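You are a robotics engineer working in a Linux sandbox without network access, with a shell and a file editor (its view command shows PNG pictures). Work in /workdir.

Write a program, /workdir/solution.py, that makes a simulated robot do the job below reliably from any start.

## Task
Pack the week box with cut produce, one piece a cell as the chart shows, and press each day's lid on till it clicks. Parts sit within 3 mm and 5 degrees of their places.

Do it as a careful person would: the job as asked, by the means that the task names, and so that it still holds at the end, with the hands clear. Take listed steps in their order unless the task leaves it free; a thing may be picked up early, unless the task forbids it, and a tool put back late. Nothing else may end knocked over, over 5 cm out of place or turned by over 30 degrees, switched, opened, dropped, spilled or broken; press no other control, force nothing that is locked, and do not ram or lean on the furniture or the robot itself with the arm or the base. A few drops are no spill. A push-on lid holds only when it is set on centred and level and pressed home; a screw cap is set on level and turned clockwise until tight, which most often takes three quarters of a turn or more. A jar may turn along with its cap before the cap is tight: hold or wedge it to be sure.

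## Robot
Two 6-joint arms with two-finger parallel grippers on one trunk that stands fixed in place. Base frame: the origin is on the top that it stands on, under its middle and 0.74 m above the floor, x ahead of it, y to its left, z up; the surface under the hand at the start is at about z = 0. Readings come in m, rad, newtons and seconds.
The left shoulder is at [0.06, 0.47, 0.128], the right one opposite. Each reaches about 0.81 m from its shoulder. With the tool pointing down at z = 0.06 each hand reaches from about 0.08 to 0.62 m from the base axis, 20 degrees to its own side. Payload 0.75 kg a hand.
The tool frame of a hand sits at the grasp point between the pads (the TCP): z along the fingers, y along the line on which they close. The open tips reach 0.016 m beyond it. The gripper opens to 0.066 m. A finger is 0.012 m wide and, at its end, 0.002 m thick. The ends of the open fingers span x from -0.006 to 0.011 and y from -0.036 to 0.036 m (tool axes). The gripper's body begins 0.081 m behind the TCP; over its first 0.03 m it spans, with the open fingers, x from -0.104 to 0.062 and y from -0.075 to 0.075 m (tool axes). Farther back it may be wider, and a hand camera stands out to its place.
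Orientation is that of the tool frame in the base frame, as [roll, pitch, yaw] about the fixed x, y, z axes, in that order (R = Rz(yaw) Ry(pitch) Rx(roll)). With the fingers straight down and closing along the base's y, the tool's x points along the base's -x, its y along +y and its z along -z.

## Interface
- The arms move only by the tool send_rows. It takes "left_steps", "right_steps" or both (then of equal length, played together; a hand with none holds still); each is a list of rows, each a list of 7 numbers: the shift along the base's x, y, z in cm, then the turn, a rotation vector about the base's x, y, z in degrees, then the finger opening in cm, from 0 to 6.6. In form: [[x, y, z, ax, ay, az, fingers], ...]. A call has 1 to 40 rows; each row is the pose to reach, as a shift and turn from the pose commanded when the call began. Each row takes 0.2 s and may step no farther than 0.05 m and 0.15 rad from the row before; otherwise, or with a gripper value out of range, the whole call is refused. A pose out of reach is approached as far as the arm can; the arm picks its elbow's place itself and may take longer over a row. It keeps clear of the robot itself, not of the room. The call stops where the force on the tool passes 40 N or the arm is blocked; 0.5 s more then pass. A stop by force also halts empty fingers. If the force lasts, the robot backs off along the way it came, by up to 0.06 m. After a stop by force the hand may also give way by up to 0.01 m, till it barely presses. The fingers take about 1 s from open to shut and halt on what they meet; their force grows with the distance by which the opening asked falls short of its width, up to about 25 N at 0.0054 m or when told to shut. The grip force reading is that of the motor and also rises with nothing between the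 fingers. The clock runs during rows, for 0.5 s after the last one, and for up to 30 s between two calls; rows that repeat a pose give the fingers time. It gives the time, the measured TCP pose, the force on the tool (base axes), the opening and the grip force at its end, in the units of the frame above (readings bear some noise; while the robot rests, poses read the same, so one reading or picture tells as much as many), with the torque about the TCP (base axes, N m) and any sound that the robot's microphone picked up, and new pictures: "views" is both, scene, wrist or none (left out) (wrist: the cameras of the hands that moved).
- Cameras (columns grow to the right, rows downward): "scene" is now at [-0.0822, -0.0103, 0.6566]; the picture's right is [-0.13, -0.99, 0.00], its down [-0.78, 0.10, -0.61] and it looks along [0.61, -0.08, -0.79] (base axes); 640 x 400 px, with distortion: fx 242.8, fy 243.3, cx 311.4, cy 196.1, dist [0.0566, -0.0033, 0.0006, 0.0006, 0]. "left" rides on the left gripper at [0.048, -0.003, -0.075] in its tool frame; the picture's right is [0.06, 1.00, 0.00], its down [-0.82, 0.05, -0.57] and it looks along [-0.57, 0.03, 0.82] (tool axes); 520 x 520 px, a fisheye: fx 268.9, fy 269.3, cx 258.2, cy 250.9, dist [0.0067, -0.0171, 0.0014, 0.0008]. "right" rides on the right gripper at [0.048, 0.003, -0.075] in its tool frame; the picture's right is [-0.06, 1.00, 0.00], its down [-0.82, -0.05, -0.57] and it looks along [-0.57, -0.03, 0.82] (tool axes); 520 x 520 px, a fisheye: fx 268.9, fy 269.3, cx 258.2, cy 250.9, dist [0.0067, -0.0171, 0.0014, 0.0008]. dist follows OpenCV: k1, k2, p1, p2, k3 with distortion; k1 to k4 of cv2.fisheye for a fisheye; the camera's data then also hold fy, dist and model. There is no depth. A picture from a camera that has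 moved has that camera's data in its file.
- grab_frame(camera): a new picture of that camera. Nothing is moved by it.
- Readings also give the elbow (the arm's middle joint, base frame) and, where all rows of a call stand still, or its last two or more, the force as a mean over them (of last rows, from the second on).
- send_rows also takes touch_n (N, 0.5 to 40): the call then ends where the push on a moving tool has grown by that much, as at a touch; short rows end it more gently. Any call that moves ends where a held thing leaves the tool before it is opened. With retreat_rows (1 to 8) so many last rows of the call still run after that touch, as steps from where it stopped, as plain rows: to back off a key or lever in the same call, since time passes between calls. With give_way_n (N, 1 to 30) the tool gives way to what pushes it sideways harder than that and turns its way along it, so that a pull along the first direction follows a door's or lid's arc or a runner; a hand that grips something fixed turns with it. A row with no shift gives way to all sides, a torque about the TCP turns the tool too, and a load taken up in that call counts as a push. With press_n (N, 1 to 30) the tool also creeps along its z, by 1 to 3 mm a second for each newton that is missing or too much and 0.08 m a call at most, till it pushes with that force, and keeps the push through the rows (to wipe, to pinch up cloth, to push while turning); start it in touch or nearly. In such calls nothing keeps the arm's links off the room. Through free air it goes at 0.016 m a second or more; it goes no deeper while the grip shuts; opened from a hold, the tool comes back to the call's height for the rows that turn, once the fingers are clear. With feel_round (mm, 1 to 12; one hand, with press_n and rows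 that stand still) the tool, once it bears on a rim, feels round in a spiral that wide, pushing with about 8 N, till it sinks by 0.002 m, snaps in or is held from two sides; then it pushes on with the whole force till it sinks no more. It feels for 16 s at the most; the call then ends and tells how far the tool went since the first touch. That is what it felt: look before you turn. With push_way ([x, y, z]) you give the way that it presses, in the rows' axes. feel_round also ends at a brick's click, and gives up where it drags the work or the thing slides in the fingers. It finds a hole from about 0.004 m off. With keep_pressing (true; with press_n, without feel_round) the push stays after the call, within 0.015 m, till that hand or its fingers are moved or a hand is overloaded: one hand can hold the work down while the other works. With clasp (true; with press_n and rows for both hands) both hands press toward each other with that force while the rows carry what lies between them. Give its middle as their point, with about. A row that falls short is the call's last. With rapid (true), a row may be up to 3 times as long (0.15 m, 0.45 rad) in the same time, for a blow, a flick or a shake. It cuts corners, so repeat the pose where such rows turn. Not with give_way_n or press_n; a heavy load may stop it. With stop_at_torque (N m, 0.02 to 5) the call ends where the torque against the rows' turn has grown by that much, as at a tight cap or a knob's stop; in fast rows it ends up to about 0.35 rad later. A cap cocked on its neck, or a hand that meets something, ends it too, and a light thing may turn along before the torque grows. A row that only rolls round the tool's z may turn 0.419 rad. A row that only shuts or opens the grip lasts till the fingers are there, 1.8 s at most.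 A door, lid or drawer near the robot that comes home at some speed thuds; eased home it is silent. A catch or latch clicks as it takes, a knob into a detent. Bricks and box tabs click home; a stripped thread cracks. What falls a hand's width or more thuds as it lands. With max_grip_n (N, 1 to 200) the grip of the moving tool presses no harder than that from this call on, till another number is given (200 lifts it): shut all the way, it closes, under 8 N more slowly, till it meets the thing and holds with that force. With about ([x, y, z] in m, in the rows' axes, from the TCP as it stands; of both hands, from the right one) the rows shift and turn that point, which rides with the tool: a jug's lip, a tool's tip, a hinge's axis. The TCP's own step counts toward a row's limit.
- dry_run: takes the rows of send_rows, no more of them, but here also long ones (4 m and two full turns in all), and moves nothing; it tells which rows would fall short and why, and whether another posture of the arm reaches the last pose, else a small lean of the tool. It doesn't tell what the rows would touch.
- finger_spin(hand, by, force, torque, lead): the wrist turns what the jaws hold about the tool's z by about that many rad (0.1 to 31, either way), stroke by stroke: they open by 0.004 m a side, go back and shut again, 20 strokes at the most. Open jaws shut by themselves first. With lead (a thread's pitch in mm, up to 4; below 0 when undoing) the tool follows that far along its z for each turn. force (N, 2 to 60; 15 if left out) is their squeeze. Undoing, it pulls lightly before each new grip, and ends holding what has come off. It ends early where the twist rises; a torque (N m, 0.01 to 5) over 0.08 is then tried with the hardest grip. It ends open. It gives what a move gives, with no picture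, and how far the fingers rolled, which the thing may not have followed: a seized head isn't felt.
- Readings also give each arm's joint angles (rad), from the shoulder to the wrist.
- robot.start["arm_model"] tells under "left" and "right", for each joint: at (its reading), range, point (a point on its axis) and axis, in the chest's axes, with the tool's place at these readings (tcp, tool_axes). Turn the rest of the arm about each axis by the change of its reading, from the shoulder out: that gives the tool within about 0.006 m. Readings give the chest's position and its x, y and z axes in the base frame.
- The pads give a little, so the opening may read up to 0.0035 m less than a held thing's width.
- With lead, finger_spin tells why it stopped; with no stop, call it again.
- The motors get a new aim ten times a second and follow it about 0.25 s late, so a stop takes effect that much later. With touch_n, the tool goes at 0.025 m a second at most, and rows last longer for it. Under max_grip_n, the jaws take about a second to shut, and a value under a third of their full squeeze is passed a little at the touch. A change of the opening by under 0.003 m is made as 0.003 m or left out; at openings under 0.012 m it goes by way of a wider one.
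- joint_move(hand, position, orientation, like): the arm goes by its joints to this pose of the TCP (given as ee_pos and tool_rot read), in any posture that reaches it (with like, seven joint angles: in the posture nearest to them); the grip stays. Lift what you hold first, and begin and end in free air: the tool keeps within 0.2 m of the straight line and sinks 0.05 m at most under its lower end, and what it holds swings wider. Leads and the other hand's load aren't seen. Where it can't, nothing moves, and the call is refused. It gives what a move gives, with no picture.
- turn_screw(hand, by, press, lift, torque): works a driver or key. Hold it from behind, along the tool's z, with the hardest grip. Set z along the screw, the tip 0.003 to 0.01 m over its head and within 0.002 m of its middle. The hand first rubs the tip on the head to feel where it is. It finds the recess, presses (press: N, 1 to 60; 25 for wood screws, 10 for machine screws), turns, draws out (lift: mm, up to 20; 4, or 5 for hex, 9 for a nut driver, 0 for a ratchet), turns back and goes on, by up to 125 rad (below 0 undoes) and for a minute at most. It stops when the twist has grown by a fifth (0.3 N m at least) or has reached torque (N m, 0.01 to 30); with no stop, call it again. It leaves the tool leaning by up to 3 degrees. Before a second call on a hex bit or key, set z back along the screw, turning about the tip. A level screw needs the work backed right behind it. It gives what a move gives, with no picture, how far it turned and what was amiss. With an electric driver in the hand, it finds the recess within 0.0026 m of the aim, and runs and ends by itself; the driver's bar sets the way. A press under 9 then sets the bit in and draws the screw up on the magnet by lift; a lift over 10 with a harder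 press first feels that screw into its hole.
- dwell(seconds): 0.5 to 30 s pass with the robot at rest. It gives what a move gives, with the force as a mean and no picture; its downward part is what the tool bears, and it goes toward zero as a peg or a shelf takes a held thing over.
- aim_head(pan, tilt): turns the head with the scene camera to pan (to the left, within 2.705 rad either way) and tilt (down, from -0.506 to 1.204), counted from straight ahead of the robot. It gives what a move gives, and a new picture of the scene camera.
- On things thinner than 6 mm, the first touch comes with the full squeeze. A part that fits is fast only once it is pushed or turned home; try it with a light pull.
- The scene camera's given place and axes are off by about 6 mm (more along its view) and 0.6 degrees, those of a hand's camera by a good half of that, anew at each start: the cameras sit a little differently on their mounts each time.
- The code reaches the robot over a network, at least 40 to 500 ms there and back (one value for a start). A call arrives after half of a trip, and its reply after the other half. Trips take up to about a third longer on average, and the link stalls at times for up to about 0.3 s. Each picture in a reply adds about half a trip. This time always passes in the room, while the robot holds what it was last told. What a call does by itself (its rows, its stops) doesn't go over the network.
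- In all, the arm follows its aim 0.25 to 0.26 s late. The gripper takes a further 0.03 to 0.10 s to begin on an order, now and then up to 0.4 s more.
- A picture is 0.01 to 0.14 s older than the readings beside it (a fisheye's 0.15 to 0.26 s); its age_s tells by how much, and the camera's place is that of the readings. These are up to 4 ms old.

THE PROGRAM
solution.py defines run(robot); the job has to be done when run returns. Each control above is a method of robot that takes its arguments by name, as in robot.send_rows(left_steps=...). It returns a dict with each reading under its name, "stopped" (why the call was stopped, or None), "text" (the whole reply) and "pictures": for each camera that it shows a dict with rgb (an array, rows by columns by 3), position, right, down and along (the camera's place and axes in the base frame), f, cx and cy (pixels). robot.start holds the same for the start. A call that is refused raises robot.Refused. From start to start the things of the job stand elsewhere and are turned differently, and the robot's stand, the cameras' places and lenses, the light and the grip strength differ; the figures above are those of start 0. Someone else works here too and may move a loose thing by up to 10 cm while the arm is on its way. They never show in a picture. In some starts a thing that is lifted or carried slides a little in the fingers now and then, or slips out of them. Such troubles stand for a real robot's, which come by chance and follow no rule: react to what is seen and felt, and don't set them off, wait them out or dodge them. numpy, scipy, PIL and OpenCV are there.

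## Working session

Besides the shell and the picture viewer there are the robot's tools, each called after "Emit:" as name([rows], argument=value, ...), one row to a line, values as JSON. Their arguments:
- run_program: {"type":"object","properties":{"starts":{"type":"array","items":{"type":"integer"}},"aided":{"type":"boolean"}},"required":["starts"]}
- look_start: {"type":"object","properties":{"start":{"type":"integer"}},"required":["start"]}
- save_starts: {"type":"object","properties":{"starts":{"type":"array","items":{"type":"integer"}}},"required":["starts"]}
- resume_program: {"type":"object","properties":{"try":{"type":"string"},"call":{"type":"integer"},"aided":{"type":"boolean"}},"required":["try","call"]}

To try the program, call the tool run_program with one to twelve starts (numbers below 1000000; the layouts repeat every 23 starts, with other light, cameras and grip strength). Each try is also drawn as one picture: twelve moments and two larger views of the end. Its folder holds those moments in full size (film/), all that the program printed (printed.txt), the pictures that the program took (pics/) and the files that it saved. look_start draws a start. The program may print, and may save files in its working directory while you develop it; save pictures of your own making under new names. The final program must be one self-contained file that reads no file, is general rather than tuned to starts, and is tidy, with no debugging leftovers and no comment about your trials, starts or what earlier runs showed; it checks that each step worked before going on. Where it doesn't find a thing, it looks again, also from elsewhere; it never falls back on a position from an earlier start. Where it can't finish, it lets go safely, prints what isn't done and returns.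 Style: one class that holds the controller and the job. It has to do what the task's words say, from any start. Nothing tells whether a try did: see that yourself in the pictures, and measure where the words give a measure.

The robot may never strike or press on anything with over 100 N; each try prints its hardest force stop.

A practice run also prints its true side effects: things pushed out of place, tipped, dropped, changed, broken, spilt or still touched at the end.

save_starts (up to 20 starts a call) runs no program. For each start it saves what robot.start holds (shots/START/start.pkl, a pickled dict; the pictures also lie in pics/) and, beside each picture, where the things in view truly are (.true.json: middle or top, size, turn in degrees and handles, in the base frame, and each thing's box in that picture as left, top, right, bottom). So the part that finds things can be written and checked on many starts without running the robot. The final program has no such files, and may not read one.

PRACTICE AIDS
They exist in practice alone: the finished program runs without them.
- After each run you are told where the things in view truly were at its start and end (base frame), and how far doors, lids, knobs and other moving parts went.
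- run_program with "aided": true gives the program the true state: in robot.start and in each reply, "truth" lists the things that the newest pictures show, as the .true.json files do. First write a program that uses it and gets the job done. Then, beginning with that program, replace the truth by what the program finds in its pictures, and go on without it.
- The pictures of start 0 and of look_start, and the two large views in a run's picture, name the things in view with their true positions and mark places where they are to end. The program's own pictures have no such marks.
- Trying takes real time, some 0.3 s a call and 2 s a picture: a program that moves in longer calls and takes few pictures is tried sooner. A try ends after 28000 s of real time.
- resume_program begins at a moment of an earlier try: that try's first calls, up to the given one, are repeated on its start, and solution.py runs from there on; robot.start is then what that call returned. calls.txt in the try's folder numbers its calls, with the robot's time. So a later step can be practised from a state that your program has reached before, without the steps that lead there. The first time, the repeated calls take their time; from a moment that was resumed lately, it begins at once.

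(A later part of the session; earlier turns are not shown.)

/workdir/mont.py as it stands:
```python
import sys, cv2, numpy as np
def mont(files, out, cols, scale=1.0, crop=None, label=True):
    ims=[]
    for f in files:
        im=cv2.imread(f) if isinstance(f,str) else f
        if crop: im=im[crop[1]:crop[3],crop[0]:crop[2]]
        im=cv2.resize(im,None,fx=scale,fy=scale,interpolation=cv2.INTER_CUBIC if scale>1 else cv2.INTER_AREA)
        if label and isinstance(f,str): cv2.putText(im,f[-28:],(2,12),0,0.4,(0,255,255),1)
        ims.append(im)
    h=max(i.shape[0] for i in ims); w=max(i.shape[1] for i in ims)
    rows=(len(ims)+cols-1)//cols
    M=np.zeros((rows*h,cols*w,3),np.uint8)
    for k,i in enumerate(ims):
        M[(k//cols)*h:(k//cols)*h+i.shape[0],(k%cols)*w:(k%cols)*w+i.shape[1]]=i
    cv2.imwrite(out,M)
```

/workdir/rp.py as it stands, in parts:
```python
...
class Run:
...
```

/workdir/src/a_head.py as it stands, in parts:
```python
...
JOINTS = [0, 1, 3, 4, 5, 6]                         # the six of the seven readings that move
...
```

```bash
cd /workdir && cat src/h_lids.py src/b_pieces.py; cat lq.sh; cat lg.py; cat rp.py; cat e12.py; cat dbg.py
```

```text
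    # ------------------------------------------------------------ lids

    def seat(self, day):
        return self.box @ flat(0, day_y(day), 0, BOX_TOP - LID_PLUG)

    def note_lid(self, day, lid):
        self.lids[day] = lid
        self.right_edge = min(self.right_edge, lid[1, 3] - LID_OUTLINE[1] * abs(lid[1, 0]))

    def spot_lid(self, day, around, reach, turns):
        """Looks for a lid near this pose from where the right hand is. True if it was found."""
        lid = find_lid(self.hand_view("right"), day, around, reach, turns)
        if lid is None:
            self.lids.pop(day, None)
            self.lost_at = around[:3, 3]
        else:
            self.note_lid(day, lid)
        return lid is not None

    def search_lid(self, day):
        for turned in rad([0, -50]):
            for centre in self.search_round((-0.1, 0.2, -0.32, 0.13)):
                self.overlook("right", centre, self.bearing("right", centre)[0] + turned, 0.2)
                self.check_box("right")
                if self.spot_lid(day, flat(*centre[:2], 0), 0.15, np.arange(0, 180, 6)):
                    return
        raise GiveUp(f"not found: {DAYS[day]}'s lid")

    def lid_grasp(self, day):
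        """The right hand's best pose round a lid's handle: goal in the base frame, grip in that of the lid.

        Close to the arm's base there is only room to take the handle by its ends."""
        hand, lid, seat, ways = "right", self.lids[day], self.seat(day), []
        terrain = self.terrain(lid)
        for turned, heading, tilt in product((0, np.pi), rad([0, 90, -90]), TILTS):
            width, opening = (HANDLE_LENGTH, FULL_OPENING) if heading else (HANDLE_WIDTH, LID_OPENING)
            grip = hand_pose((0, 0, LID_PLATE + 0.001 + 0.006 * abs(tilt)), heading, tilt)
            goal = lid @ flat(0, 0, turned) @ grip
            cost = (self.strain(hand, goal, yaw_of(lid) + turned + heading, tilt, drawn_back(goal, LID_CARRY + 0.012))
                    + self.strain(hand, seat @ grip, yaw_of(seat) + heading, tilt, shifted(seat, z=0.06) @ grip)
                    + self.crowding(terrain, goal, opening) + 3 * abs(heading)
                    + 0.3 * np.linalg.norm(difference(goal, self.where(hand))[:3]))
            ways.append(SimpleNamespace(day=day, goal=goal, grip=grip, heading=heading, width=width, opening=opening, cost=cost))
        best = min(ways, key=lambda way: way.cost)
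        if best.cost > HOPELESS:
            self.lost_at = self.lids.pop(day)[:3, 3]
            raise Setback(f"{DAYS[day]}'s lid can't be taken as it lies")
        return best

    def take_lid(self, day):
        """Comes down on a lid's handle, looking on the way, and lifts the lid. Gives the grasp."""
        hand = "right"
        self.make_way_for(hand)
        if day not in self.lids:
            self.search_lid(day)
        for above, reach, turns in ((0.11, 0.1, np.arange(0, 180, 6)), (0.06, 0.012, [-4, 0, 4]), (0.027, 0.006, [0])):
            grasp = self.lid_grasp(day)
            goal = grasp.goal @ pose(position=[0, 0, -above])
            if above > 0.1 or np.linalg.norm(difference(goal, self.where(hand))[:3]) > 0.5:
                self.travel(hand, self.within_reach(hand, goal), height=LID_CARRY + 0.012, opening=FULL_OPENING)
            else:
                self.move(hand, goal, opening=FULL_OPENING if above > 0.05 else grasp.opening)
            if not self.spot_lid(day, self.lids[day], reach, turns):
                raise Setback(f"{DAYS[day]}'s lid isn't where it was")
        grasp = self.lid_grasp(day)
        self.arms[hand].opening = grasp.opening
        self.settle(hand, grasp.goal @ pose(position=[0, 0, -0.025]))
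        self.lost_at = self.lids.pop(day)[:3, 3]
        if self.lower(hand, grasp.goal) > 0.006:
            raise Setback(f"the fingers didn't get down round the handle of {DAYS[day]}'s lid")
        self.set_fingers(hand, 0, rows=8, max_grip_n=LID_GRIP)
        self.carry_lid(grasp, inverse(grasp.grip))
        self.rise(hand, max(LID_CARRY, self.lost_at[2] + 0.04) + grasp.grip[2, 3])
        return grasp

    def holds_lid(self, grasp):
        return self.arms["right"].load is not None and abs(self.width("right") - grasp.width) < 0.0045

    def carry_lid(self, grasp, held):
        """Notes the lid's pose in the hand's frame."""
        self.arms["right"].load = apply(held, plane_points((-0.099, 0.099, -0.033, 0.033), 0.066, LID_PLATE).reshape(-1, 3))
        if not self.holds_lid(grasp):
            raise Setback("the lid isn't in the fingers")

    def aim_lid(self, grasp, follow):
        """Looks at the box and at the lid in the fingers. Gives the hand's pose that would seat the lid."""
        view = self.check_box("right", follow)
        hand_frame = view.frame @ inverse(view.mount)
        doubt = (0.08, 0.008, 0.04, 0.002, 0.008, 0.005) if grasp.heading else (0.008, 0.08, 0.02, 0.008, 0.002, 0.005)
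        fits = [fit_lid(view, view.open_mask, hand_frame @ twist([0, pitch, 0, slid, 0, 0]) @ inverse(grasp.grip), doubt, (8, 5, 3, 2, 1.5))
                for pitch, slid in ((0, 0), (0, -0.012), (0, 0.012), (-0.2, 0), (0.2, 0))]
        lid, share = max(fits, key=lambda fit: fit[1])
        if share < 0.55:
            raise Setback(f"{DAYS[grasp.day]}'s lid isn't seen in the fingers")
        self.carry_lid(grasp, inverse(hand_frame) @ lid)
        return self.seat(grasp.day) @ inverse(lid) @ hand_frame, view.shows_box

    def set_lid_on(self, grasp, nudge):
        """Lowers the lid on to its column, centred and level."""
        hand = "right"
        for _ in range(4):
            goal, seen = self.aim_lid(grasp, follow=True)
            if seen and distance(goal, self.where(hand)) < 0.012:
                break
            self.move(hand, self.within_reach(hand, shifted(goal, z=0.06 if seen else 0.1)))
        else:
            raise Setback("the box isn't seen under the lid")
        for height in (0.012, 0.008, 0.008):
            self.move(hand, shifted(goal, z=height), step=0.012)
            goal = shifted(self.aim_lid(grasp, follow=False)[0], *nudge)
            self.settle(hand, shifted(goal, z=0.009), within=0.001, tries=4)
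            if not self.clicked:
                self.move(hand, goal, step=0.004, free=False)
            if self.clicked or distance(goal, self.where(hand)) < 0.0015:
                return

    def press_lid(self, grasp):
        """Carries the lid to its column and presses it on until it clicks."""
        hand, arm = "right", self.arms["right"]
        way = [self.within_reach(hand, at_height(self.seat(grasp.day), LID_CARRY + 0.015) @ grasp.grip)]
        if apply(inverse(self.box), self.where(hand)[:3, 3])[1] < BOX_OUTLINE[2] - 0.05:
            way.insert(0, self.box @ flat(0, BOX_OUTLINE[2] - 0.05, 0, LID_CARRY) @ grasp.grip)
        self.travel(hand, *way, height=LID_CARRY)
        for nudge in LID_NUDGES:
            self.set_lid_on(grasp, nudge)
            for _ in range(8):
                if self.clicked or self.reading[hand + "_contact_force"][2] > LID_PUSH:
                    break
                self.send(hand, [shifted(arm.command, z=-depth) for depth in (0.002, 0.004, 0.005, 0.005)])
            self.move(hand, self.where(hand), free=False)
            if self.clicked:
                return
            self.move(hand, shifted(self.where(hand), z=0.05), step=0.012)
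        raise Setback(f"{DAYS[grasp.day]}'s lid doesn't click")

    def close(self, day):
        hand = "right"
        if day in self.closed:
            return
        grasp = self.take_lid(day)
        self.clicked = False
        try:
            self.press_lid(grasp)
        except Setback:
            self.lost_at = self.where(hand)[:3, 3]
            if not self.clicked:
                if self.holds_lid(grasp):
                    self.travel(hand, shifted(grasp.goal, z=0.03), height=LID_CARRY + grasp.grip[2, 3])
                    self.lower(hand, grasp.goal)
                    self.lids[day] = grasp.goal @ inverse(grasp.grip)
                raise
        self.closed.add(day)
        self.let_go(hand, grasp.opening)
        self.rise(hand, 0.14)
        self.set_fingers(hand, FULL_OPENING, rows=4)
        self.check_lid(day)

    def check_lid(self, day):
        """Looks whether a lid is on its seat. One that has clicked holds the box, and is never lifted again."""
        for turned in rad([0, -50]):
            if turned:
                self.overlook("right", self.seat(day)[:3, 3], self.bearing("right", self.seat(day)[:3, 3])[0] + turned, 0.17)
            view = self.check_box("right")
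            lid, share = fit_lid(view, view.mask, self.seat(day), (0.01, 0.01, 0.03, 0.003, 0.003, 0.002), (5, 3, 2, 1.5))
            if share > 0.5 and distance(lid, self.seat(day)) < 0.003:
                return
        print(f"{DAYS[day]}'s lid has clicked, but isn't seen on its seat.")

    # ------------------------------------------------------------ the job

    def persist(self, tries, step, *arguments):
        """Does a step, and after a setback does it again."""
        for _ in range(tries):
            try:
                self.free_hands()
                return step(*arguments)
            except Setback as setback:
                print(f"Setback: {setback}.")
        raise GiveUp(f"{tries} setbacks in a row")

    def prepare(self):
        head_view = self.find_things()
        self.calibrate("right")
        self.read_chart(head_view)
        self.calibrate("left")
        self.survey_tray()

    def pack(self):
        self.persist(3, self.prepare)
        for _ in range(4 * len(self.chart)):
            if self.packed != self.chart.keys():
                self.persist(12, self.pack_next)

    def close_full_days(self):
        for day in range(len(DAYS)):
            if all((day, row) in self.packed for row in range(len(ROWS))):
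                self.persist(8, self.close, day)

    def run(self):
        for stage in (self.pack, self.close_full_days):
            try:
                stage()
            except GiveUp as reason:
                print(f"Giving up: {reason}.")
        try:
            self.free_hands()
            for hand in HANDS:
                self.park(hand)
        except Setback as setback:
            print(f"The hands aren't parked: {setback}.")
        undone = [f"{DAYS[day]}'s {ROWS[row]} cell" for day, row in np.ndindex(len(DAYS), len(ROWS)) if (day, row) not in self.packed]
        undone += [f"{name}'s lid" for day, name in enumerate(DAYS) if day not in self.closed]
        print("Not done: " + ", ".join(undone) + "." if undone else "The box is packed and all its lids are on.")


# ---------------------------------------------------------------- produce

def piece_shapes():
    """The ways in which the pieces can lie. The fingers close along y; the first way of a kind is its usual one."""
    around = np.linspace(0, 2 * np.pi, 20, endpoint=False)
    along, over = (grid.ravel() for grid in np.meshgrid(np.linspace(0, np.pi, 13), np.linspace(0, 1, 13)))

    def ball(x, y, z, sweep, fullness=1.0):
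        radius = np.abs(np.sin(along)) ** fullness
        return np.stack([x * np.cos(along), y * radius * np.cos(over * sweep), z * radius * np.sin(over * sweep)], 1)

    def rod(*ends):
        return np.vstack([np.stack([0 * around + x, r * np.cos(around), r * np.sin(around)], 1) for x, r in ends])

    def resting(points, turned):
        points = points @ Rotation.from_euler("xyz", turned, degrees=True).as_matrix().T
        return points - np.r_[(points.min(0) + points.max(0))[:2] / 2, points[:, 2].min()]

    def lying(kind, points, turned, symmetry, grip_height, held_width=None, is_round=False, rolls=0, colour=None):
        points = resting(points, turned)
        return SimpleNamespace(kind=kind, points=points, held=resting(points, (rolls, 0, 0)), size=np.ptp(points, axis=0),
                               symmetry=symmetry, grip_height=grip_height, usual=held_width is not None,
                               held_width=held_width, is_round=is_round, colour=DIRECTIONS + COLOURS.index(colour or kind))

    apple = ball(0.0265, 0.028, 0.029, rad(116), 0.68)
    carrot = rod((-0.0217, 0.0163), (0.0217, 0.015))
    cucumber = rod((0, 0.02), (0.033, 0.02))[:, [1, 2, 0]]
    cucumber[20:] += [0.0046, 0, 0] - cucumber[20:, :1] * [0, 0, 0.275]
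    pineapple = np.array([(-21.5, -12.3, 0), (22.5, -13.3, 0), (4, -17.3, 41.5), (-20, -16.3, 40.5),
                          (-21.5, 16.8, 0), (21, 19.3, 0), (4, 16.3, 37.5), (-20, 15.3, 34.5)]) / 1000
    return [lying("apple", apple, (0, 0, 0), 1, 0.0, 0.0255, rolls=-26),
            lying("apple", apple, (-148, 0, 0), 2, 0.008, colour="apple flesh"),
            lying("carrot", carrot, (0, 0, 0), 2, 0.008, 0.031),
            lying("carrot", carrot, (0, -90, 0), 0, 0.025, is_round=True, colour="carrot end"),
            lying("cucumber", cucumber, (0, 0, 0), 1, 0.019, 0.040, is_round=True),
            lying("cucumber", cucumber, (0, 82, 90), 2, 0.018),
            lying("kale", ball(0.023, 0.0175, 0.018, 2 * np.pi), (0, 0, 0), 2, 0.013, 0.0335),
            lying("pineapple", pineapple, (0, 0, 0), 1, 0.022, 0.0335),
            lying("pineapple", pineapple, (0, -90, 0), 1, 0.018),
            lying("pineapple", pineapple, (0, 113, 0), 1, 0.018),
            lying("pineapple", pineapple, (84, 0, 0), 1, 0.018),
            lying("pineapple", pineapple, (-86, 0, 0), 1, 0.018),
            lying("pineapple", pineapple, (188, 0, 0), 1, 0.018)]


SHAPES = piece_shapes()


def ramp(values, low, high):
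    return np.clip((values - low) / (high - low), 0, 1)


def produce_colours(rgb):
    """How much each pixel of a white-balanced picture looks like each colour of the produce, from 0 to 1."""
    log = 100 * np.log(rgb + 12)
    red, yellow, level = log[..., 0] - log[..., 1], log[..., 1] - log[..., 2], np.uint8(np.minimum(rgb[..., 1], 255))
    colours = []
    for rows in PRODUCE_COLOURS.values():
        *limits, usual = (np.float32(np.interp(np.arange(256), GREEN_LEVELS, column))[level] for column in zip(*rows))
        colours.append(usual * ramp(np.minimum(red - limits[0], limits[1] - red), -6, 0)
                       * ramp(np.minimum(yellow - limits[2], limits[3] - yellow), -12, 0))
    return colours


def feature_maps(view):
    """Maps of sharp edges by direction, then of each kind's colour, with a border around the picture."""
    if not hasattr(view, "features"):
        image = view.log @ np.float32([[0.5, 0.9, 0.4], [0.5, -0.9, 0.4], [0.5, 0, -0.8]])
        gx, gy = (cv2.Sobel(image, cv2.CV_32F, k, 1 - k, scale=1 / 8) for k in (1, 0))
        xx, xy, yy = ((a * b).sum(2) for a, b in ((gx, gx), (gx, gy), (gy, gy)))
        background = cv2.medianBlur(np.uint8(np.minimum(np.sqrt(xx + yy) * 1000, 255)), 11) / np.float32(1000)
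        maps = []
        for angle in np.arange(DIRECTIONS, dtype=np.float32) * np.pi / DIRECTIONS:
            c, s = np.cos(angle), np.sin(angle)
            across = np.maximum(c * c * xx + 2 * c * s * xy + s * s * yy, 0)
< truncated lines 292-308 >
...p.stack([np.interp(np.arange(40) / 40 * way[-1], way, hull[:, k]) for k in (0, 1)], 1)
    along = np.roll(outline, -1, 0) - np.roll(outline, 1, 0)
    directions = np.int32(np.round(np.arctan2(along[:, 0], -along[:, 1]) / np.pi * DIRECTIONS)) % DIRECTIONS
    middle = outline.mean(0)
    rings = [middle + (outline[::every] - middle) * scale for every, scale in ((1, 1), (2, 0.87), (4, 0.6), (8, 0.3), (2, 1.2))]
    return np.r_[directions, np.full(55, shape.colour)], np.vstack(rings)


def match_piece(view, shape, frames, reach):
    """The best match of a shape at one of these poses, shifted in their plane by up to reach."""
    middle = np.array([0, 0, shape.size[2] / 2])
    pixels = project(view, apply(frames[0], middle + 0.001 * np.eye(3, k=-1)))
    slopes = (pixels[1:] - pixels[0]).T / 0.001
    radius = np.int32(np.minimum(np.linalg.norm(slopes, axis=1) * reach + 1, 50))
    windows = np.lib.stride_tricks.sliding_window_view(feature_maps(view), 2 * radius[::-1] + 1, axis=(1, 2))
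    by_edge = 0.15 if shape.kind == "kale" else 0.6
    best = SimpleNamespace(shape=shape, kind=shape.kind, score=-1.0, frame=frames[0])
    for frame in frames:
        maps, probes = piece_probes(view, shape, frame)
        corner = np.clip(np.int32(np.round(probes)) + BORDER - radius, 0, np.array(windows.shape[2:0:-1]) - 1)
        values = windows[maps, corner[:, 1], corner[:, 0]]
        all_round = np.sqrt(values[:40].reshape(8, 5, *values.shape[1:]).mean(1)).mean(0) ** 2
        colour = np.maximum(values[40:75].mean(0) - 0.5 * values[75:].mean(0), 0)
        scores = all_round ** by_edge * colour ** (1 - by_edge) * (1 if shape.usual else 0.9)
        if scores.max() > best.score:
            shift = np.array(np.unravel_index(scores.argmax(), scores.shape))[::-1] - radius
            best.score = scores.max()
            best.frame = shifted(frame, *frames[0][:3, :2] @ np.linalg.solve(slopes, shift))
    return best


def fit_piece(view, shape, place, reach):
    """The best match of a shape that rests within reach of this place."""
    yaws = np.arange(0, 360 / shape.symmetry, 15) if shape.symmetry else [0]
    return match_piece(view, shape, [flat(place[0], place[1], rad(yaw), place[2]) for yaw in yaws], reach)


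def refine_piece(view, piece):
    turns = (0, -10, -5, 5, 10) if piece.shape.symmetry else (0,)
    return match_piece(view, piece.shape, [piece.frame @ flat(0, 0, rad(by)) for by in turns], 0.004)


def best_piece(view, shapes, place, reach):
    return max((refine_piece(view, fit_piece(view, shape, place, reach)) for shape in shapes), key=lambda each: each.score)


def shapes_of(kind):
    return [shape for shape in SHAPES if shape.kind == kind]


def in_view(view, points):
    return sample(view.mask, project(view, np.reshape(points, (-1, 3)))) > 0.99


def find_pieces(view, places, shapes):
    """The pieces that rest near these places, the clearest first."""
    features, found = feature_maps(view), []
    for place in places[in_view(view, places + [0, 0, 0.02])]:
        probes = np.clip(project(view, place + plane_points((-0.025, 0.025, -0.025, 0.025), 0.005, 0.02)), -BORDER, None)
        for shape in shapes:
            if sample(features[shape.colour], probes + BORDER).mean() > 0.05:
                piece = fit_piece(view, shape, place, 0.022)
                if piece.score > 0.25:
                    found.append(refine_piece(view, piece))
    return distinct([piece for piece in found if piece.score > 0.3])


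def distance(a, b):
    return np.linalg.norm(a[:2, 3] - b[:2, 3])


def footprint(piece):
    return cv2.convexHull(np.float32(apply(piece.frame, piece.shape.points)[:, :2] * 1000))


def distinct(pieces):
    """The best of each group of matches that can't all be there."""
    kept = []
    for piece in sorted(pieces, key=lambda each: -each.score):
        if all(cv2.intersectConvexConvex(footprint(piece), footprint(other))[0] < 90 for other in kept):
            kept.append(piece)
    return kept
python3 lg.py $1 $2 $3 | grep -v "presence\|   held\|aim\|spot\|found" | sed 's/stopped in row [0-9]* //; s/the force on the tool changed.*/TOUCH/; s/SETBACK/SB/; s/  */ /g' | cut -c1-90 | tr '\n' '|' | fold -w 4000; echo
import pickle,sys,glob,numpy as np
d=glob.glob('runs/'+sys.argv[1]+'*')[0] if not sys.argv[1].startswith('runs') else sys.argv[1]
d='runs/'+sys.argv[1] if glob.glob('runs/'+sys.argv[1]) else d
calls,notes=pickle.load(open(d+'/log.pkl','rb')); a=int(sys.argv[2]) if len(sys.argv)>2 else 0; b=int(sys.argv[3]) if len(sys.argv)>3 else 10**6
full=len(sys.argv)>4
for k,(n,kw,r) in enumerate(calls):
    if not a<=k<=b: continue
    if full and 'time_s' in r and n!='grab_frame':
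        h='left' if 'left_steps' in kw else 'right'
        print(k,n,h[0],len(kw.get(h+'_steps',[])),{x:y for x,y in kw.items() if 'steps' not in x} or '','t%.1f'%r['time_s'],r[h+'_ee_pos'],'w%.1f g%.1f'%(r[h+'_grip_width']*1000,r[h+'_grip_force']),r[h+'_contact_force'],r.get('stopped') or '',r.get('heard') or '')
    elif r.get('stopped'): print(k,'STOP',r['stopped'][:70])
    elif r.get('heard'): print(k,'HEARD',r['heard'])
    for c,t,x in notes:
        if c==k and t=='say': print(k,'  ',x['text'])
        if c==k and t=='fit' and full: print(k,'   fit %.2f n%d s%.0f'%(x['share'],x['in_view'],x['surprise']))
import pickle, glob, sys, os, numpy as np, cv2, time, json
from mont import mont
np.set_printoptions(suppress=True,linewidth=200,precision=4)
def source(): return ''.join(open(p).read() for p in sorted(glob.glob('/workdir/src/[a-y]_*.py')))
exec(source()); exec(open('/workdir/dbg.py').read())
class Run:
    def __init__(s,d):
        s.d=d if os.path.isdir(d) else sorted(glob.glob('/workdir/runs/'+d+'*'))[0]; s.calls,s.notes=pickle.load(open(s.d+'/log.pkl','rb'))
        nums=sorted({int(os.path.basename(f).split('_')[0]) for f in glob.glob(s.d+'/pics/*.png')}); ks=[k for k,c in enumerate(s.calls) if isinstance(c[2],dict) and c[2].get('pictures')]
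        if len(nums)!=len(ks): print('picture count',len(nums),len(ks))
        s.num=dict(zip(ks,nums))
    def reply(s,k):
        r=dict(s.calls[k][2])
        if r.get('pictures'):
            r['pictures']={c:dict(p,rgb=cv2.imread(f'{s.d}/pics/{s.num[k]:03d}_{c}.png')[...,::-1].copy()) for c,p in r['pictures'].items()}
        return r
    def reading(s,k):
        while 'time_s' not in s.calls[k][2]: k-=1
        return s.calls[k][2]
    def note(s,k,tag):
        n=[n for c,t,n in s.notes if c==k and t==tag]; return n[-1] if n else None
    def views(s): return [c for c,t,n in s.notes if t=='view']
    def job(s,k=0,cls=None):
        """a job object as it stood at call k"""
        R=SimpleNamespace(start=s.reply(0),calls=[],note=lambda *a,**k:None); j=(cls or WeekBoxJob)(R); s.seek(j,k)
        f=[n for c,t,n in s.notes if c<k and t=='fit']
        if f: j.state=f[-1]['state'].copy(); j.doubt=f[-1]['doubt'].copy() if 'doubt' in f[-1] else j.doubt
        return j
    def seek(s,j,k):
        j.reading=s.reading(k); j.robot.grab_frame=lambda camera: s.reply(k)
    def view(s,k):
        n=s.note(k,'view'); j=s.job(k); j.arms[n['hand']].load=n['load']; v=j.hand_view(n['hand']); v.frame=(s.note(k,'fit') or n)['frame']; v.mount=n['mount']; v.call=k; v.white=n.get('white',v.white); return v
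    def truth(s,k):
        return s.calls[k][2].get('truth')
def draw(v,items,scale=2,mask=False):
    im=v.rgb[...,::-1].copy()
    if mask: im=(im*(0.5+0.5*v.mask[...,None])).astype(np.uint8)
    im=cv2.resize(im,None,fx=scale,fy=scale,interpolation=cv2.INTER_CUBIC)
    for P,col in items:
        for p in project(v,np.asarray(P).reshape(-1,3)):
            cv2.circle(im,(int((p[0]+.5)*scale*8-4),int((p[1]+.5)*scale*8-4)),6,col,-1,cv2.LINE_AA,3)
    return im
import builtins
class Clumsy(Logged):
    drops=0
    def pick(self, grasp):
        super().pick(grasp)
        if not hasattr(self,'rng'): self.rng=np.random.default_rng(int(1e5*abs(self.robot.start['left_ee_pos'][1]))+SEED); self.dropped=[]
        hand=grasp.hand
        if self.drops<7 and self.rng.random()<.3:
            self.drops+=1; here=self.where(hand); u=self.rng.random(); what='tray'
            if u<TABLE_SHARE:
                x=self.rng.uniform(-.17,.02); to=apply(self.box,[x,self.rng.uniform(.1,.17) if x<-.14 else BOX_OUTLINE[3]+.03,0]); what='table'
                to=self.within_reach(hand,hand_pose((*to[:2],here[2,3]),self.bearing(hand,to)[0]+self.rng.uniform(-.8,.8),grasp.tilt)); self.move(hand,to); self.lost_at=to[:3,3]
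            else:
                try: self.move(hand,self.within_reach(hand,here@twist(np.r_[self.rng.uniform(-.45,.45,2),0,0,0,0])),free=False)
                except Setback: pass
            self.say('DROP',what,grasp.piece.kind,self.where(hand)[:3,3].round(3)); self.let_go(hand,FULL_OPENING); raise Setback('dropped')
    def close_full_days(self): pass
SEED=1; TABLE_SHARE=.3
def run(robot):
    def body(j):
        j.run(); j.robot.grab_frame(camera='scene')
    p=builtins.print; globals()['print']=lambda *a: None if str(a[0]).startswith(('Setback','Not done')) else p(*a)
    debug_run(robot,body,Clumsy)


# ================= practice only
import pickle as _pickle, time as _time, traceback as _tb
class Recorder:
    def __init__(s, robot):
        s._r = robot; s.start = robot.start; s.Refused = robot.Refused; s.calls = [('start', {}, s._lean(robot.start))]; s.notes = []
        s.truth = robot.start.get('truth')
    def _lean(s, r):
        if not isinstance(r, dict): return r
        r = dict(r)
        if r.get('pictures'): r['pictures'] = {k: {a: b for a, b in p.items() if a != 'rgb'} for k, p in r['pictures'].items()}
        return r
    def __getattr__(s, name):
        f = getattr(s._r, name)
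        def call(**kw):
            r = f(**kw); s.calls.append((name, kw, s._lean(r)))
            if isinstance(r, dict) and r.get('truth'): s.truth = r['truth']
            return r
        return call
    def note(s, tag, **kw): s.notes.append((len(s.calls) - 1, tag, kw))
    def dump(s): _pickle.dump((s.calls, s.notes), open('log.pkl', 'wb'))
def true_box(t):
    b = [x for x in t or [] if x['name'] == 'week box']
    return flat(*b[0]['centre'][:2], rad(b[0]['yaw'] + 90)) @ flat(.0113, 0, 0) if b else None
class Logged(WeekBoxJob):
    def hand_view(self, hand):
        v = super().hand_view(hand); v.call = len(self.robot.calls) - 1
        self.robot.note('view', hand=hand, frame=v.frame, mount=v.mount, width=self.width(hand), where=self.where(hand), load=self.arms[hand].load, box=self.box, white=v.white)
        return v
    def keep_fit(self, view, fit):
        super().keep_fit(view, fit); view.fit = fit
        self.robot.note('fit', hand=view.hand, frame=view.frame, state=self.state.copy(), doubt=self.doubt.copy(), share=fit.share, in_view=fit.in_view, surprise=fit.surprise)
    def say(self, *a):
        self.robot.note('say', text=' '.join(str(x) for x in a))
    def true_near(self, kind, place):
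        T = [t for t in self.robot.truth or [] if t['name'].startswith(kind)]
        return min(T, key=lambda t: np.linalg.norm(np.array(t['centre'][:2]) - place[:2])) if T else None
    def shape_no(self, p): return [i for i, s in enumerate(SHAPES) if s is p.shape][0]
    def snapshot(self):
        self.robot.note('state', pieces=[(self.shape_no(p), p.frame.copy(), p.score) for p in self.pieces], packed=set(self.packed), closed=set(self.closed), tray=self.tray, card=self.card, lids=dict(self.lids), chart=dict(self.chart), state=self.state.copy(), doubt=self.doubt.copy(), lost_at=self.lost_at, right_edge=self.right_edge, phantoms=list(self.phantoms), failed=list(self.failed), arms=_pickle.loads(_pickle.dumps(self.arms)))
    def free_hands(self):
        super().free_hands(); self.snapshot()
    def look_at_piece(self, grasp):
        seen = super().look_at_piece(grasp); hand, piece = grasp.hand, grasp.piece
        if seen is None: self.say('look', hand, piece.kind, 'none'); return
        self.robot.note('look', hand=hand, kind=piece.kind, was=piece.frame, seen=(seen.kind, self.shape_no(seen), seen.frame, seen.score))
        self.say('look', hand, piece.kind, '%s %.2f off %.0f' % ('' if seen.shape.usual else '*%d' % self.shape_no(seen), seen.score, 1000 * distance(seen.frame, piece.frame)))
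        return seen
    def weigh_up(self, view, piece):
        if piece.kind in self.missing() and all(distance(o.frame, piece.frame) > .025 for o in self.pieces) and piece.score > .38: self.say('cand', piece.kind, self.shape_no(piece), piece.frame[:3, 3].round(3), '%.2f/%.2f' % (piece.score, self.least_score(view, piece)))
        super().weigh_up(view, piece)
    def lower(self, hand, goal):
        left = super().lower(hand, goal); self.robot.note('lower', left=left, hand=hand); return left
    def presence(self, hand, piece):
        s = super().presence(hand, piece); self.say('presence %s %.2f' % (piece.kind, s)); return s
    def pick(self, grasp):
        self.say('pick', grasp.hand, grasp.piece.kind, grasp.goal[:3, 3].round(3), 'h%.0f t%.0f' % (np.degrees(wrap(yaw_of(grasp.goal) + np.pi)), np.degrees(grasp.tilt)), 'c%.1f' % grasp.cost)
        super().pick(grasp); self.say('held %.1f hang %.1f' % (grasp.held * 1000, grasp.hang * 1000))
    def check_cell(self, hand, cell):
        self.say('cell', cell); super().check_cell(hand, cell); self.robot.note('cell', cell=cell, kind=self.chart[cell])
    def remember(self, found):
        before = list(self.pieces); super().remember(found)
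        if self.packed or len(before) > 10: self.say('found', [(p.kind, self.shape_no(p), p.frame[:3, 3].round(3).tolist(), round(float(p.score), 2)) for p in self.pieces if not any(distance(p.frame, b.frame) < .01 for b in before)], 'missing', self.missing())
    def spot_lid(self, day, around, *a):
        ok = super().spot_lid(day, around, *a); self.say('spot', day, ok and (1000 * difference(self.lids[day], around)).round(0))
        if ok: self.robot.note('held', lid=self.lids[day])
        return ok
    def carry_lid(self, grasp, held):
        self.robot.note('held', lid=self.where('right') @ held); super().carry_lid(grasp, held)
    def aim_lid(self, grasp, follow):
        goal, seen = super().aim_lid(grasp, follow); self.say('aim', grasp.day, seen, (1000 * difference(goal, self.where('right'))).round(1), 'slid', (1000 * difference(grasp.grip @ inverse(goal) @ self.seat(grasp.day), np.eye(4))).round(0)); return goal, seen
    def persist(self, tries, step, *a):
        def wrapped(*a):
            try: step(*a)
            except Setback as s: self.say('SETBACK', s); raise
        super().persist(tries, wrapped, *a)
def debug_run(robot, body, cls=Logged):
    np.set_printoptions(suppress=True, linewidth=200)
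    R = Recorder(robot); j = cls(R)
    try: body(j)
    except Exception as e: print(_tb.format_exc()[-500:])
    finally: R.dump(); print(len(j.packed), len(j.closed), j.reading['time_s'], len(R.calls))
```

```bash
cd /workdir && ls runs | tail -8; python3 lg.py $(ls runs | grep '^024' | grep 54) 34 85 f | cut -c1-210 | sed 's/the force on the tool changed.*/TOUCH/'
```

```text
023_start53
023_start54
024_start53
024_start54
024_start57
024_start60
024_start61
024_start62
34    fit 0.74 n1049 s4
34    look left apple  0.92 off 2
34    pick left apple [0.234 0.099 0.004] h-105 t0 c2.8
35 send_rows l 8  t81.9 [0.228, 0.0923, 0.0601] w51.0 g0.0 [1.0, -2.5, -0.4]  
36 send_rows l 4  t83.2 [0.228, 0.0934, 0.0576] w51.0 g0.0 [-0.4, 2.2, -2.8]  
37 send_rows l 4  t84.6 [0.2294, 0.0917, 0.0589] w51.0 g0.1 [-3.1, 3.1, -2.3]  
38    presence apple 0.93
39 send_rows l 10 {'touch_n': 15} t88.0 [0.2305, 0.0912, 0.0217] w51.0 g0.3 [0.9, -0.2, 3.2] stopped in row 9 (left hand): TOUCH
40 send_rows l 4  t89.4 [0.2309, 0.0915, 0.0219] w51.0 g0.3 [1.7, -3.4, 2.2]  
41 send_rows l 8 {'max_grip_n': 15} t92.9 [0.2295, 0.0903, 0.0222] w23.7 g15.2 [0.7, -4.0, 0.5]  
42 send_rows l 9  t95.3 [0.229, 0.0903, 0.0937] w23.7 g15.8 [2.6, -5.1, 1.3]  
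42    held 23.7 hang 0.5
43 send_rows l 7  t97.3 [0.2235, 0.094, 0.0956] w23.7 g14.4 [1.2, -2.2, -1.0]  
43    DROP tray apple [0.231 0.097 0.079]
44 send_rows l 5  t99.3 [0.2232, 0.094, 0.0955] w65.9 g0.0 [1.2, -1.7, -0.5]  
44    SETBACK dropped
45 send_rows l 6  t101.1 [0.2216, 0.0923, 0.1243] w65.9 g0.0 [2.5, -3.6, 1.5]  
46 send_rows l 12  t104.1 [0.2308, 0.0929, 0.177] w65.9 g0.0 [-4.1, 6.3, -3.3]  
47    fit 0.97 n968 s2
47    cand apple 0 [0.237 0.091 0.004] 0.76/0.40
48 send_rows l 13  t108.9 [0.2269, 0.0673, 0.0978] w65.9 g0.0 [-1.1, 0.7, -0.3]  
49    fit 0.77 n894 s1
49    look left apple *1 0.61 off 4
50 send_rows l 8  t112.0 [0.2372, 0.0853, 0.1017] w65.9 g0.1 [2.0, -4.0, 0.1]  
51    fit 0.74 n710 s0
51    look left apple  0.69 off 5
51    pick left apple [0.237 0.09  0.004] h-125 t0 c0.3
52 send_rows l 8  t114.9 [0.2311, 0.0845, 0.0598] w51.7 g0.0 [-2.3, 5.2, -1.4]  
53    presence apple 0.59
54 send_rows l 10 {'touch_n': 15} t118.6 [0.2314, 0.0826, 0.0219] w51.9 g1.1 [-1.7, 4.5, 5.2]  
55 send_rows l 4  t120.0 [0.2326, 0.0819, 0.0232] w51.7 g0.1 [1.6, -5.9, -0.5]  
56 send_rows l 8 {'max_grip_n': 15} t121.6 [0.2324, 0.0829, 0.0229] w28.1 g0.6 [1.4, -1.7, -0.2] stopped in row 3 (left hand): the held thing left the tool; the commanded pose is now the measured one 
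56    SETBACK stopped in row 3 (left hand): the held thing left the tool
57 send_rows l 5  t123.3 [0.2322, 0.0826, 0.0229] w36.5 g0.0 [-0.1, -0.1, -0.1]  
58 send_rows l 10  t125.9 [0.2355, 0.0747, 0.1184] w36.5 g0.0 [0.1, 0.3, -2.1]  
59 send_rows l 16  t129.8 [0.2345, 0.0838, 0.1781] w65.5 g0.0 [0.4, -0.1, -1.2]  
60    fit 0.98 n910 s1
60    cand apple 0 [0.235 0.092 0.004] 0.80/0.40
61 send_rows l 15  t135.0 [0.2295, 0.0865, 0.1023] w65.5 g0.1 [-1.8, 2.4, -2.2]  
62    fit 0.72 n671 s0
62    look left apple  0.80 off 3
63 send_rows l 8  t137.9 [0.2291, 0.084, 0.1008] w65.5 g0.2 [-1.8, 4.1, -2.4]  
64    fit 0.66 n493 s0
64    look left apple  0.73 off 1
64    pick left apple [0.233 0.092 0.004] h-135 t0 c3.4
65 send_rows l 8  t140.9 [0.2279, 0.0855, 0.0572] w50.7 g0.1 [0.6, -1.7, 0.6]  
66    presence apple 0.67
67 send_rows l 10 {'touch_n': 15} t144.4 [0.2284, 0.0861, 0.022] w51.0 g0.9 [-0.1, -0.1, 6.9]  
68 send_rows l 4  t145.8 [0.2285, 0.0861, 0.0223] w50.8 g0.4 [2.2, -2.9, 0.9]  
69 send_rows l 8 {'max_grip_n': 15} t149.6 [0.2292, 0.0857, 0.0223] w21.1 g15.8 [-0.6, -0.1, -0.8]  
70 send_rows l 9  t152.2 [0.2284, 0.0881, 0.0951] w21.1 g15.4 [0.8, -2.7, -0.8]  
70    held 21.1 hang 0.1
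71 send_rows l 23  t157.4 [0.2455, -0.0134, 0.0947] w21.1 g15.5 [-2.4, 5.2, -2.2]  
72    fit 0.73 n444 s1
73 send_rows l 4  t159.0 [0.2464, -0.0128, 0.084] w21.1 g15.2 [0.0, -1.3, -0.1]  
74 send_rows l 4  t160.3 [0.2476, -0.0128, 0.086] w21.1 g15.1 [-4.5, 10.7, -2.2]  
75 send_rows l 4  t161.7 [0.2474, -0.0149, 0.086] w21.1 g15.7 [-1.5, 4.0, -2.1]  
76 send_rows l 7 {'touch_n': 15} t164.3 [0.2474, -0.0145, 0.0636] w21.1 g15.4 [-1.0, -0.1, -0.8]  
77 send_rows l 5  t166.1 [0.2475, -0.0144, 0.0636] w27.2 g0.0 [0.9, -3.2, -0.2]  
78 send_rows l 7  t168.1 [0.2464, -0.0159, 0.1144] w27.2 g0.1 [4.5, -10.2, 1.6]  
78    cell (0, 0)
79 send_rows l 4  t169.8 [0.2462, -0.0154, 0.1148] w65.9 g0.0 [-0.2, -0.5, -1.6]  
80    fit 0.97 n714 s0
81 send_rows l 13  t173.7 [0.4268, 0.1093, 0.1004] w65.9 g0.0 [-0.1, 0.1, -0.6]  
82    look left cucumber  0.68 off 1
82    pick left cucumber [0.425 0.114 0.023] h-30 t0 c0.0
83 send_rows l 10  t177.0 [0.4266, 0.1083, 0.0675] w58.9 g0.0 [1.9, -3.0, 0.8]  
84 send_rows l 4  t178.4 [0.4263, 0.1077, 0.0662] w58.9 g0.0 [2.9, -3.5, -0.5]  
85 send_rows l 4  t179.8 [0.4261, 0.1085, 0.0683] w58.9 g0.2 [5.7, -4.9, 0.4]  
```

```bash
cd /workdir && cat > t66.py <<'E'
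from rp import *
R=Run(sys.argv[1]); a,b=int(sys.argv[2]),int(sys.argv[3])
# true commanded pose, by integrating the rows (valid between stops)
for k in range(a,b):
    n,kw,r=R.calls[k]
    for c,t,x in R.notes:
        if c==k and t=='say': print(k,'  ',x['text'][:80])
    if n!='send_rows': continue
    h='left' if 'left_steps' in kw else 'right'
    rows=np.array(kw[h+'_steps']); 
    print(k,h[0],len(rows),rows[-1].round(1),np.array(r[h+'_ee_pos']),np.degrees(r[h+'_joint angles'])[JOINTS].round(1),(r.get('stopped') or '')[-60:], 'OOR' if 'out of reach' in r['text'] else '')
E
python3 t66.py 024_start54 93 125; cat src/a_head.py | sed -n 1,75p
```

```text
93    DROP tray cucumber [0.425 0.12  0.097]
93 l 6 [ 0.4  0.4 -0.1 -5.3 10.9 -0.5  0. ] [0.4296 0.1143 0.116 ] [38.9 36.8 57.5 12.9 90.2  8.8]  
94    SETBACK dropped
94 l 5 [0.  0.  0.  0.  0.  0.  6.6] [0.4292 0.114  0.116 ] [39.  36.7 57.6 13.  90.2  8.8]  
95 l 7 [ -0.5  -0.5   6.3   3.7 -12.4 -14.1   6.6] [0.4244 0.1063 0.1784] [44.2 32.6 51.9  1.9 94.3  0.1]  
96    cand cucumber 4 [0.417 0.118 0.004] 0.58/0.40
97 l 7 [-0.6  0.3 -7.8  0.4  0.3  0.1  6.6] [0.4162 0.1116 0.1007] [44.5 31.6 68.4  1.7 79.4 -0.3]  
98    look left cucumber  0.87 off 2
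99 l 7 [-0.1  0.1 -0.1  0.1  0.3  5.   6.6] [0.4152 0.113  0.1   ] [44.5 31.2 69.2  1.7 79.   4.7]  
100    look left cucumber  0.89 off 1
100    pick left cucumber [0.416 0.119 0.023] h-50 t0 c0.0
101 l 7 [ 0.1 -0.1 -3.4 -0.1 -0.6 -9.7  5.9] [0.417  0.1112 0.0688] [44.5 33.  72.2  1.8 73.9 -5.1]  
102    presence cucumber 0.93
103 l 8 [ 0.1  0.  -2.8  0.  -0.1  0.1  5.9] [0.4162 0.1129 0.0394] [44.4 34.6 75.3  1.7 69.4 -5.1]  
104 l 8 [0. 0. 0. 0. 0. 0. 0.] [0.4167 0.1127 0.0388] [44.4 34.6 75.4  1.6 69.  -5.1]  
105    held 39.2 hang 16.9
105 l 9 [-0.2  0.2  7.2 -0.  -0.  -0.4  0. ] [0.416  0.1133 0.1096] [44.4 30.8 68.   1.6 80.5 -5. ]  
106 l 10 [-10.7 -12.6   0.2   0.1   1.1   2.5   0. ] [ 0.3083 -0.016   0.1101] [62.3 41.7 48.9  1.7 89.  15.3]  
108 l 4 [ 0.2  0.  -0.8 -0.2 -0.1  0.3  0. ] [ 0.3115 -0.0132  0.0977] [61.9 41.4 51.7  1.7 86.3 15.2]  
109 l 4 [-0.   0.   0.1  0.1  0.1 -0.   0. ] [ 0.311  -0.0118  0.098 ] [61.9 41.4 51.8  1.7 86.7 15.2]  
110 l 4 [-0.  0. -0.  0.  0. -0.  0.] [ 0.3111 -0.012   0.1023] [61.9 41.  51.6  1.7 86.8 15.2]  
111 l 4 [-0.   0.  -0.2  0.2  0.1 -0.   0. ] [ 0.31   -0.0117  0.103 ] [61.9 41.  51.4  1.9 87.3 15.2]  
112 l 4 [ 0.  -0.1 -0.1 -0.1 -0.1  0.   0. ] [ 0.3118 -0.0128  0.1027] [61.9 41.  51.4  1.6 86.8 15.2]  
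113 l 9 [ 0.  -0.  -3.6  0.2  0.1  0.3  0. ] [ 0.31   -0.0111  0.0669] [61.9 42.  56.6  1.9 81.3 15.2]  
114 l 5 [0.  0.  0.  0.  0.  0.  4.5] [ 0.3108 -0.0129  0.0657] [61.8 42.  56.8  1.9 80.5 15.2]  
115    cell (0, 1)
115 l 7 [-0.1  0.1  5.  -0.   0.  -0.4  4.5] [ 0.3112 -0.012   0.115 ] [61.8 41.3 48.7  1.8 89.8 15.1]  
116 l 4 [0.  0.  0.  0.  0.  0.  6.6] [ 0.3111 -0.0118  0.1146] [61.8 41.3 48.7  1.8 89.8 15.1]  
118 l 15 [ 17.9  13.4  -1.4  -7.   -6.  -47.5   6.6] [0.489  0.1228 0.1008] [ 36.2  39.5  55.    7.9  81.2 -58.9]  
119    look left kale  0.81 off 2
119    pick left kale [0.49  0.12  0.017] h-95 t6 c0.7
120 l 6 [-0.1 -0.3 -4.1  1.   0.5  0.1  5. ] [0.4878 0.1196 0.0608] [ 36.7  42.   58.    7.3  76.6 -58.9]  
121 l 4 [-0.1  0.  -0.1  0.4  0.2 -0.   5. ] [0.486  0.118  0.0595] [ 37.1  42.2  58.    7.   76.7 -58.6]  
122 l 4 [-0.   0.1 -0.   0.2  0.1 -0.   5. ] [0.4865 0.1185 0.0584] [ 37.   42.1  58.3   7.2  76.4 -58.7]  
123 l 4 [ 0.   0.  -0.   0.1 -0.1 -0.   5. ] [0.4862 0.119  0.0589] [ 36.9  42.1  58.1   7.2  76.7 -58.7]  
124 l 4 [ 0.   0.  -0.   0.1 -0.1 -0.   5. ] [0.4865 0.1197 0.0588] [ 36.9  42.2  58.1   6.9  76.7 -58.8]  
"""Packs the week box as its chart shows and presses each day's lid on.

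The arms' readings are some millimetres and degrees off, so the program calibrates both arms and
hand cameras against the box, and goes on doing so with each picture. Every thing is looked at from
nearby just before it is taken. Neither arm spans both the whole tray and the whole box: where no
one hand can do a transfer, the piece is set down on a free spot of the tray for the other hand.

Units are m and rad. A pose is a 4 x 4 matrix in the base frame. A hand's pose is that of the point
between its fingertips, with the tool's axes.
"""
from itertools import product
from types import SimpleNamespace

import cv2
import numpy as np
from scipy.linalg import block_diag
from scipy.optimize import linear_sum_assignment
from scipy.spatial.transform import Rotation

rad = np.radians

# The robot.
HANDS = ("left", "right")
JOINTS = [0, 1, 3, 4, 5, 6]                         # the six of the seven readings that move
FINGERTIP = np.array([0.003, 0.0, 0.016])           # in the tool frame
FULL_OPENING = 0.066
KNUCKLES = np.array([(0, 0.034, -0.08), (0, -0.034, -0.08)])        # in the hand's frame
BASE_RADIUS, BASE_HEIGHT = 0.148, 0.17              # the room round an arm's base that they keep out of
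SERVO_BIAS = rad([0.1, -0.4, 0.35, -0.15, -1.1, 0.4])       # command less reading, before learning
SERVO_SLACK = rad([0.1, 0.65, 0.45, 0.15, 0.15, 0.15])      # half the band in which a joint sticks
SHOULDER_SAG = rad(-2.6)                            # per m of reach
ARM_DOUBT = np.r_[rad([2, 1.5, 1.5, 4, 3, 3]), rad([0.35] * 3), 0.003, 0.003, 0.005]
ARM_DRIFT = np.r_[rad([0.02, 0.03, 0.03, 0.04, 0.05, 0.04]), np.zeros(6)]
PICTURE_DOUBT = np.r_[rad([0.1] * 3), [0.0004] * 3]

# The box. Its frame lies under the middle of the cells, x to the back and y towards Monday.
DAYS = ("Monday", "Tuesday", "Wednesday", "Thursday", "Friday")
DAY_HUES = (0, 28, 125, 212, 278)                   # degrees: labels, lids and chart columns
ROWS = ("front", "middle", "back")
DAY_PITCH, ROW_PITCH, CELL_HALF = 0.066, 0.061, 0.029
BOX_OUTLINE = (-0.1167, 0.0947, -0.1658, 0.1658)
BOX_CELLS = (-0.092, 0.092, -0.162, 0.162)
BOX_LABEL = (-0.1142, -0.0967, -0.0251, 0.0251)
BOX_TOP, DIVIDER_TOP, CELL_FLOOR = 0.060, 0.053, 0.003
BOX_DOUBT, BOX_DRIFT = np.array([0.02, 0.02, 0.06]), np.array([0.0002, 0.0002, 0.001])

# A lid. Its frame lies under the middle of its plug, x along it.
LID_OUTLINE = (-0.0944, 0.0944, -0.0323, 0.0323)
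LID_WINDOW = (0.0357, 0.066, -0.0212, 0.0212)
LID_PLUG, LID_PLATE = 0.0054, 0.0074
HANDLE_LENGTH, HANDLE_WIDTH = 0.055, 0.012


class Setback(Exception):
    """A step went wrong, and may be tried again."""


class GiveUp(Exception):
    """The job can't go on."""


# ---------------------------------------------------------------- geometry

def pose(rotation=np.eye(3), position=(0, 0, 0)):
    result = np.eye(4)
    result[:3, :3], result[:3, 3] = rotation, position
    return result


def turn(vector):
    return cv2.Rodrigues(np.array(vector, float))[0]


def twist(six):
    """The pose with this rotation vector and shift."""
```

```bash
cd /workdir && cat e6.py | head -50; grep -l joint_move runs/*/calls.txt | head; sed -n 75,175p src/a_head.py
```

```text
def run(robot):
    def body(j):
        hv=j.find_things(); j.calibrate('right'); j.read_chart(hv); j.lost_at=j.box[:3,3]
        for day in (0,1): j.persist(4,j.close,day)
        j.park('right')
        h='right'; A=hand_pose((0.1,-0.2,0.12),rad(60))
        def probe(tag):
            for k in range(2):
                j.move(h,shifted(A,.03,.03,.03),free=False); j.move(h,A,free=False)
            print(tag,(1000*difference(j.where(h),A)).round(1))
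        j.travel(h,A); j.set_fingers(h,0); j.settle(h,A); probe('before')
        try:
            j.move(h,at_height(A,0.004),free=False)
            for k in range(20): j.send(h,[shifted(j.arms[h].command,z=-.002*i) for i in (1,2,3)])
        except Setback as s: print(s, j.reading['right_ee_pos'])
        j.rise(h); probe('after stop')
        c=j.arms[h].command; j.reading=j.robot.joint_move(hand=h,position=c[:3,3].tolist(),orientation=Rotation.from_matrix(c[:3,:3]).as_euler('xyz').tolist(),like=j.reading['right_joint angles']); probe('after joint move')
        j.travel(h,hand_pose((0.2,-0.47,0.12),rad(90)))
        try: j.move(h,hand_pose((0.2,-0.47,0.045),rad(90)),free=False)
        except Setback as s: print(s)
        j.rise(h,.12); j.travel(h,A,free=False); probe('after short')
    debug_run(robot,body)
runs/020_start11/calls.txt
    """The pose with this rotation vector and shift."""
    return pose(turn(six[:3]), six[3:6])


def flat(x, y, yaw, z=0.0):
    return pose(turn([0, 0, yaw]), [x, y, z])


def shifted(frame, x=0.0, y=0.0, z=0.0):
    return pose(frame[:3, :3], frame[:3, 3] + [x, y, z])


def apply(frame, points):
    return np.asarray(points) @ frame[:3, :3].T + frame[:3, 3]


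def inverse(frame):
    return pose(frame[:3, :3].T, -frame[:3, :3].T @ frame[:3, 3])


def difference(a, b):
    """The turn and shift, in base axes, that take pose b to pose a."""
    return np.r_[Rotation.from_matrix(a[:3, :3] @ b[:3, :3].T).as_rotvec(), a[:3, 3] - b[:3, 3]]


def waypoints(start, goal, step, angle):
    """The poses on the straight way from start to goal, no more than this shift and turn apart."""
    way = difference(goal, start)
    count = int(max(np.linalg.norm(way[3:]) / step, np.linalg.norm(way[:3]) / angle)) + 1
    return [pose(turn(part[:3]) @ start[:3, :3], start[:3, 3] + part[3:])
            for part in np.arange(1, count + 1)[:, None] / count * way]


def yaw_of(frame):
    return np.arctan2(frame[1, 0], frame[0, 0])


def wrap(angle, period=2 * np.pi):
    return (angle + period / 2) % period - period / 2


def orthonormal(columns):
    u, _, vt = np.linalg.svd(np.array(columns, float).T)
    return u @ vt


def updated(state, doubt, own, values, covariance):
    """A state and its covariance, given the new values and covariance of a part of it."""
    prior = doubt[np.ix_(own, own)]
    gain = doubt[:, own] @ np.linalg.inv(prior)
    return state + gain @ (values - state[own]), doubt - gain @ (prior - covariance) @ gain.T


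def hand_pose(position, heading, tilt=0.0):
    """Fingers down, closing across the heading, their tips leaning towards it by tilt."""
    return pose(turn([0, 0, heading]) @ turn([0, -tilt, 0]) @ np.diag([-1.0, 1.0, -1.0]), position)


def drawn_back(frame, z):
    """A hand's pose drawn back along its fingers to this height."""
    return frame @ pose(position=[0, 0, (z - frame[2, 3]) / frame[2, 2]])


def at_height(frame, z):
    return shifted(frame, z=z - frame[2, 3])


def forward(arm, angles):
    """The hand's pose at these joint angles, and its Jacobian."""
    frame, axes, points = np.eye(4), [], []
    for axis, point, angle in zip(arm.axes, arm.points, angles - arm.zero):
        axes.append(frame[:3, :3] @ axis)
        points.append(apply(frame, point))
        rotation = turn(axis * angle)
        frame = frame @ pose(rotation, point - rotation @ point)
    frame = frame @ arm.home
    return frame, np.hstack([axes, np.cross(axes, frame[:3, 3] - np.array(points))]).T


def backward(arm, goal, seed):
    """The joint angles near seed that give this pose, or None."""
    angles = np.array(seed, float)
    for _ in range(40):
        frame, jacobian = forward(arm, angles)
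        error = difference(goal, frame)
        if np.abs(error).max() < 1e-5:
            return angles
        step = np.linalg.solve(jacobian.T @ jacobian + 1e-6 * np.eye(6), jacobian.T @ error)
        angles += step / max(1.0, np.abs(step).max() / 0.4)
    return None


# ---------------------------------------------------------------- pictures

def make_view(picture, frame=None):
    """A picture with its lens, its camera's pose and a mask of the pixels that show the room."""
    if frame is None:
        frame = pose(orthonormal([picture[k] for k in ("right", "down", "along")]), picture["position"])
    view = SimpleNamespace(
        rgb=np.ascontiguousarray(picture["rgb"]), frame=frame, dist=np.array(picture["dist"]),
        focal=np.array([picture["f"], picture["fy"]]), centre=np.array([picture["cx"], picture["cy"]]),
```

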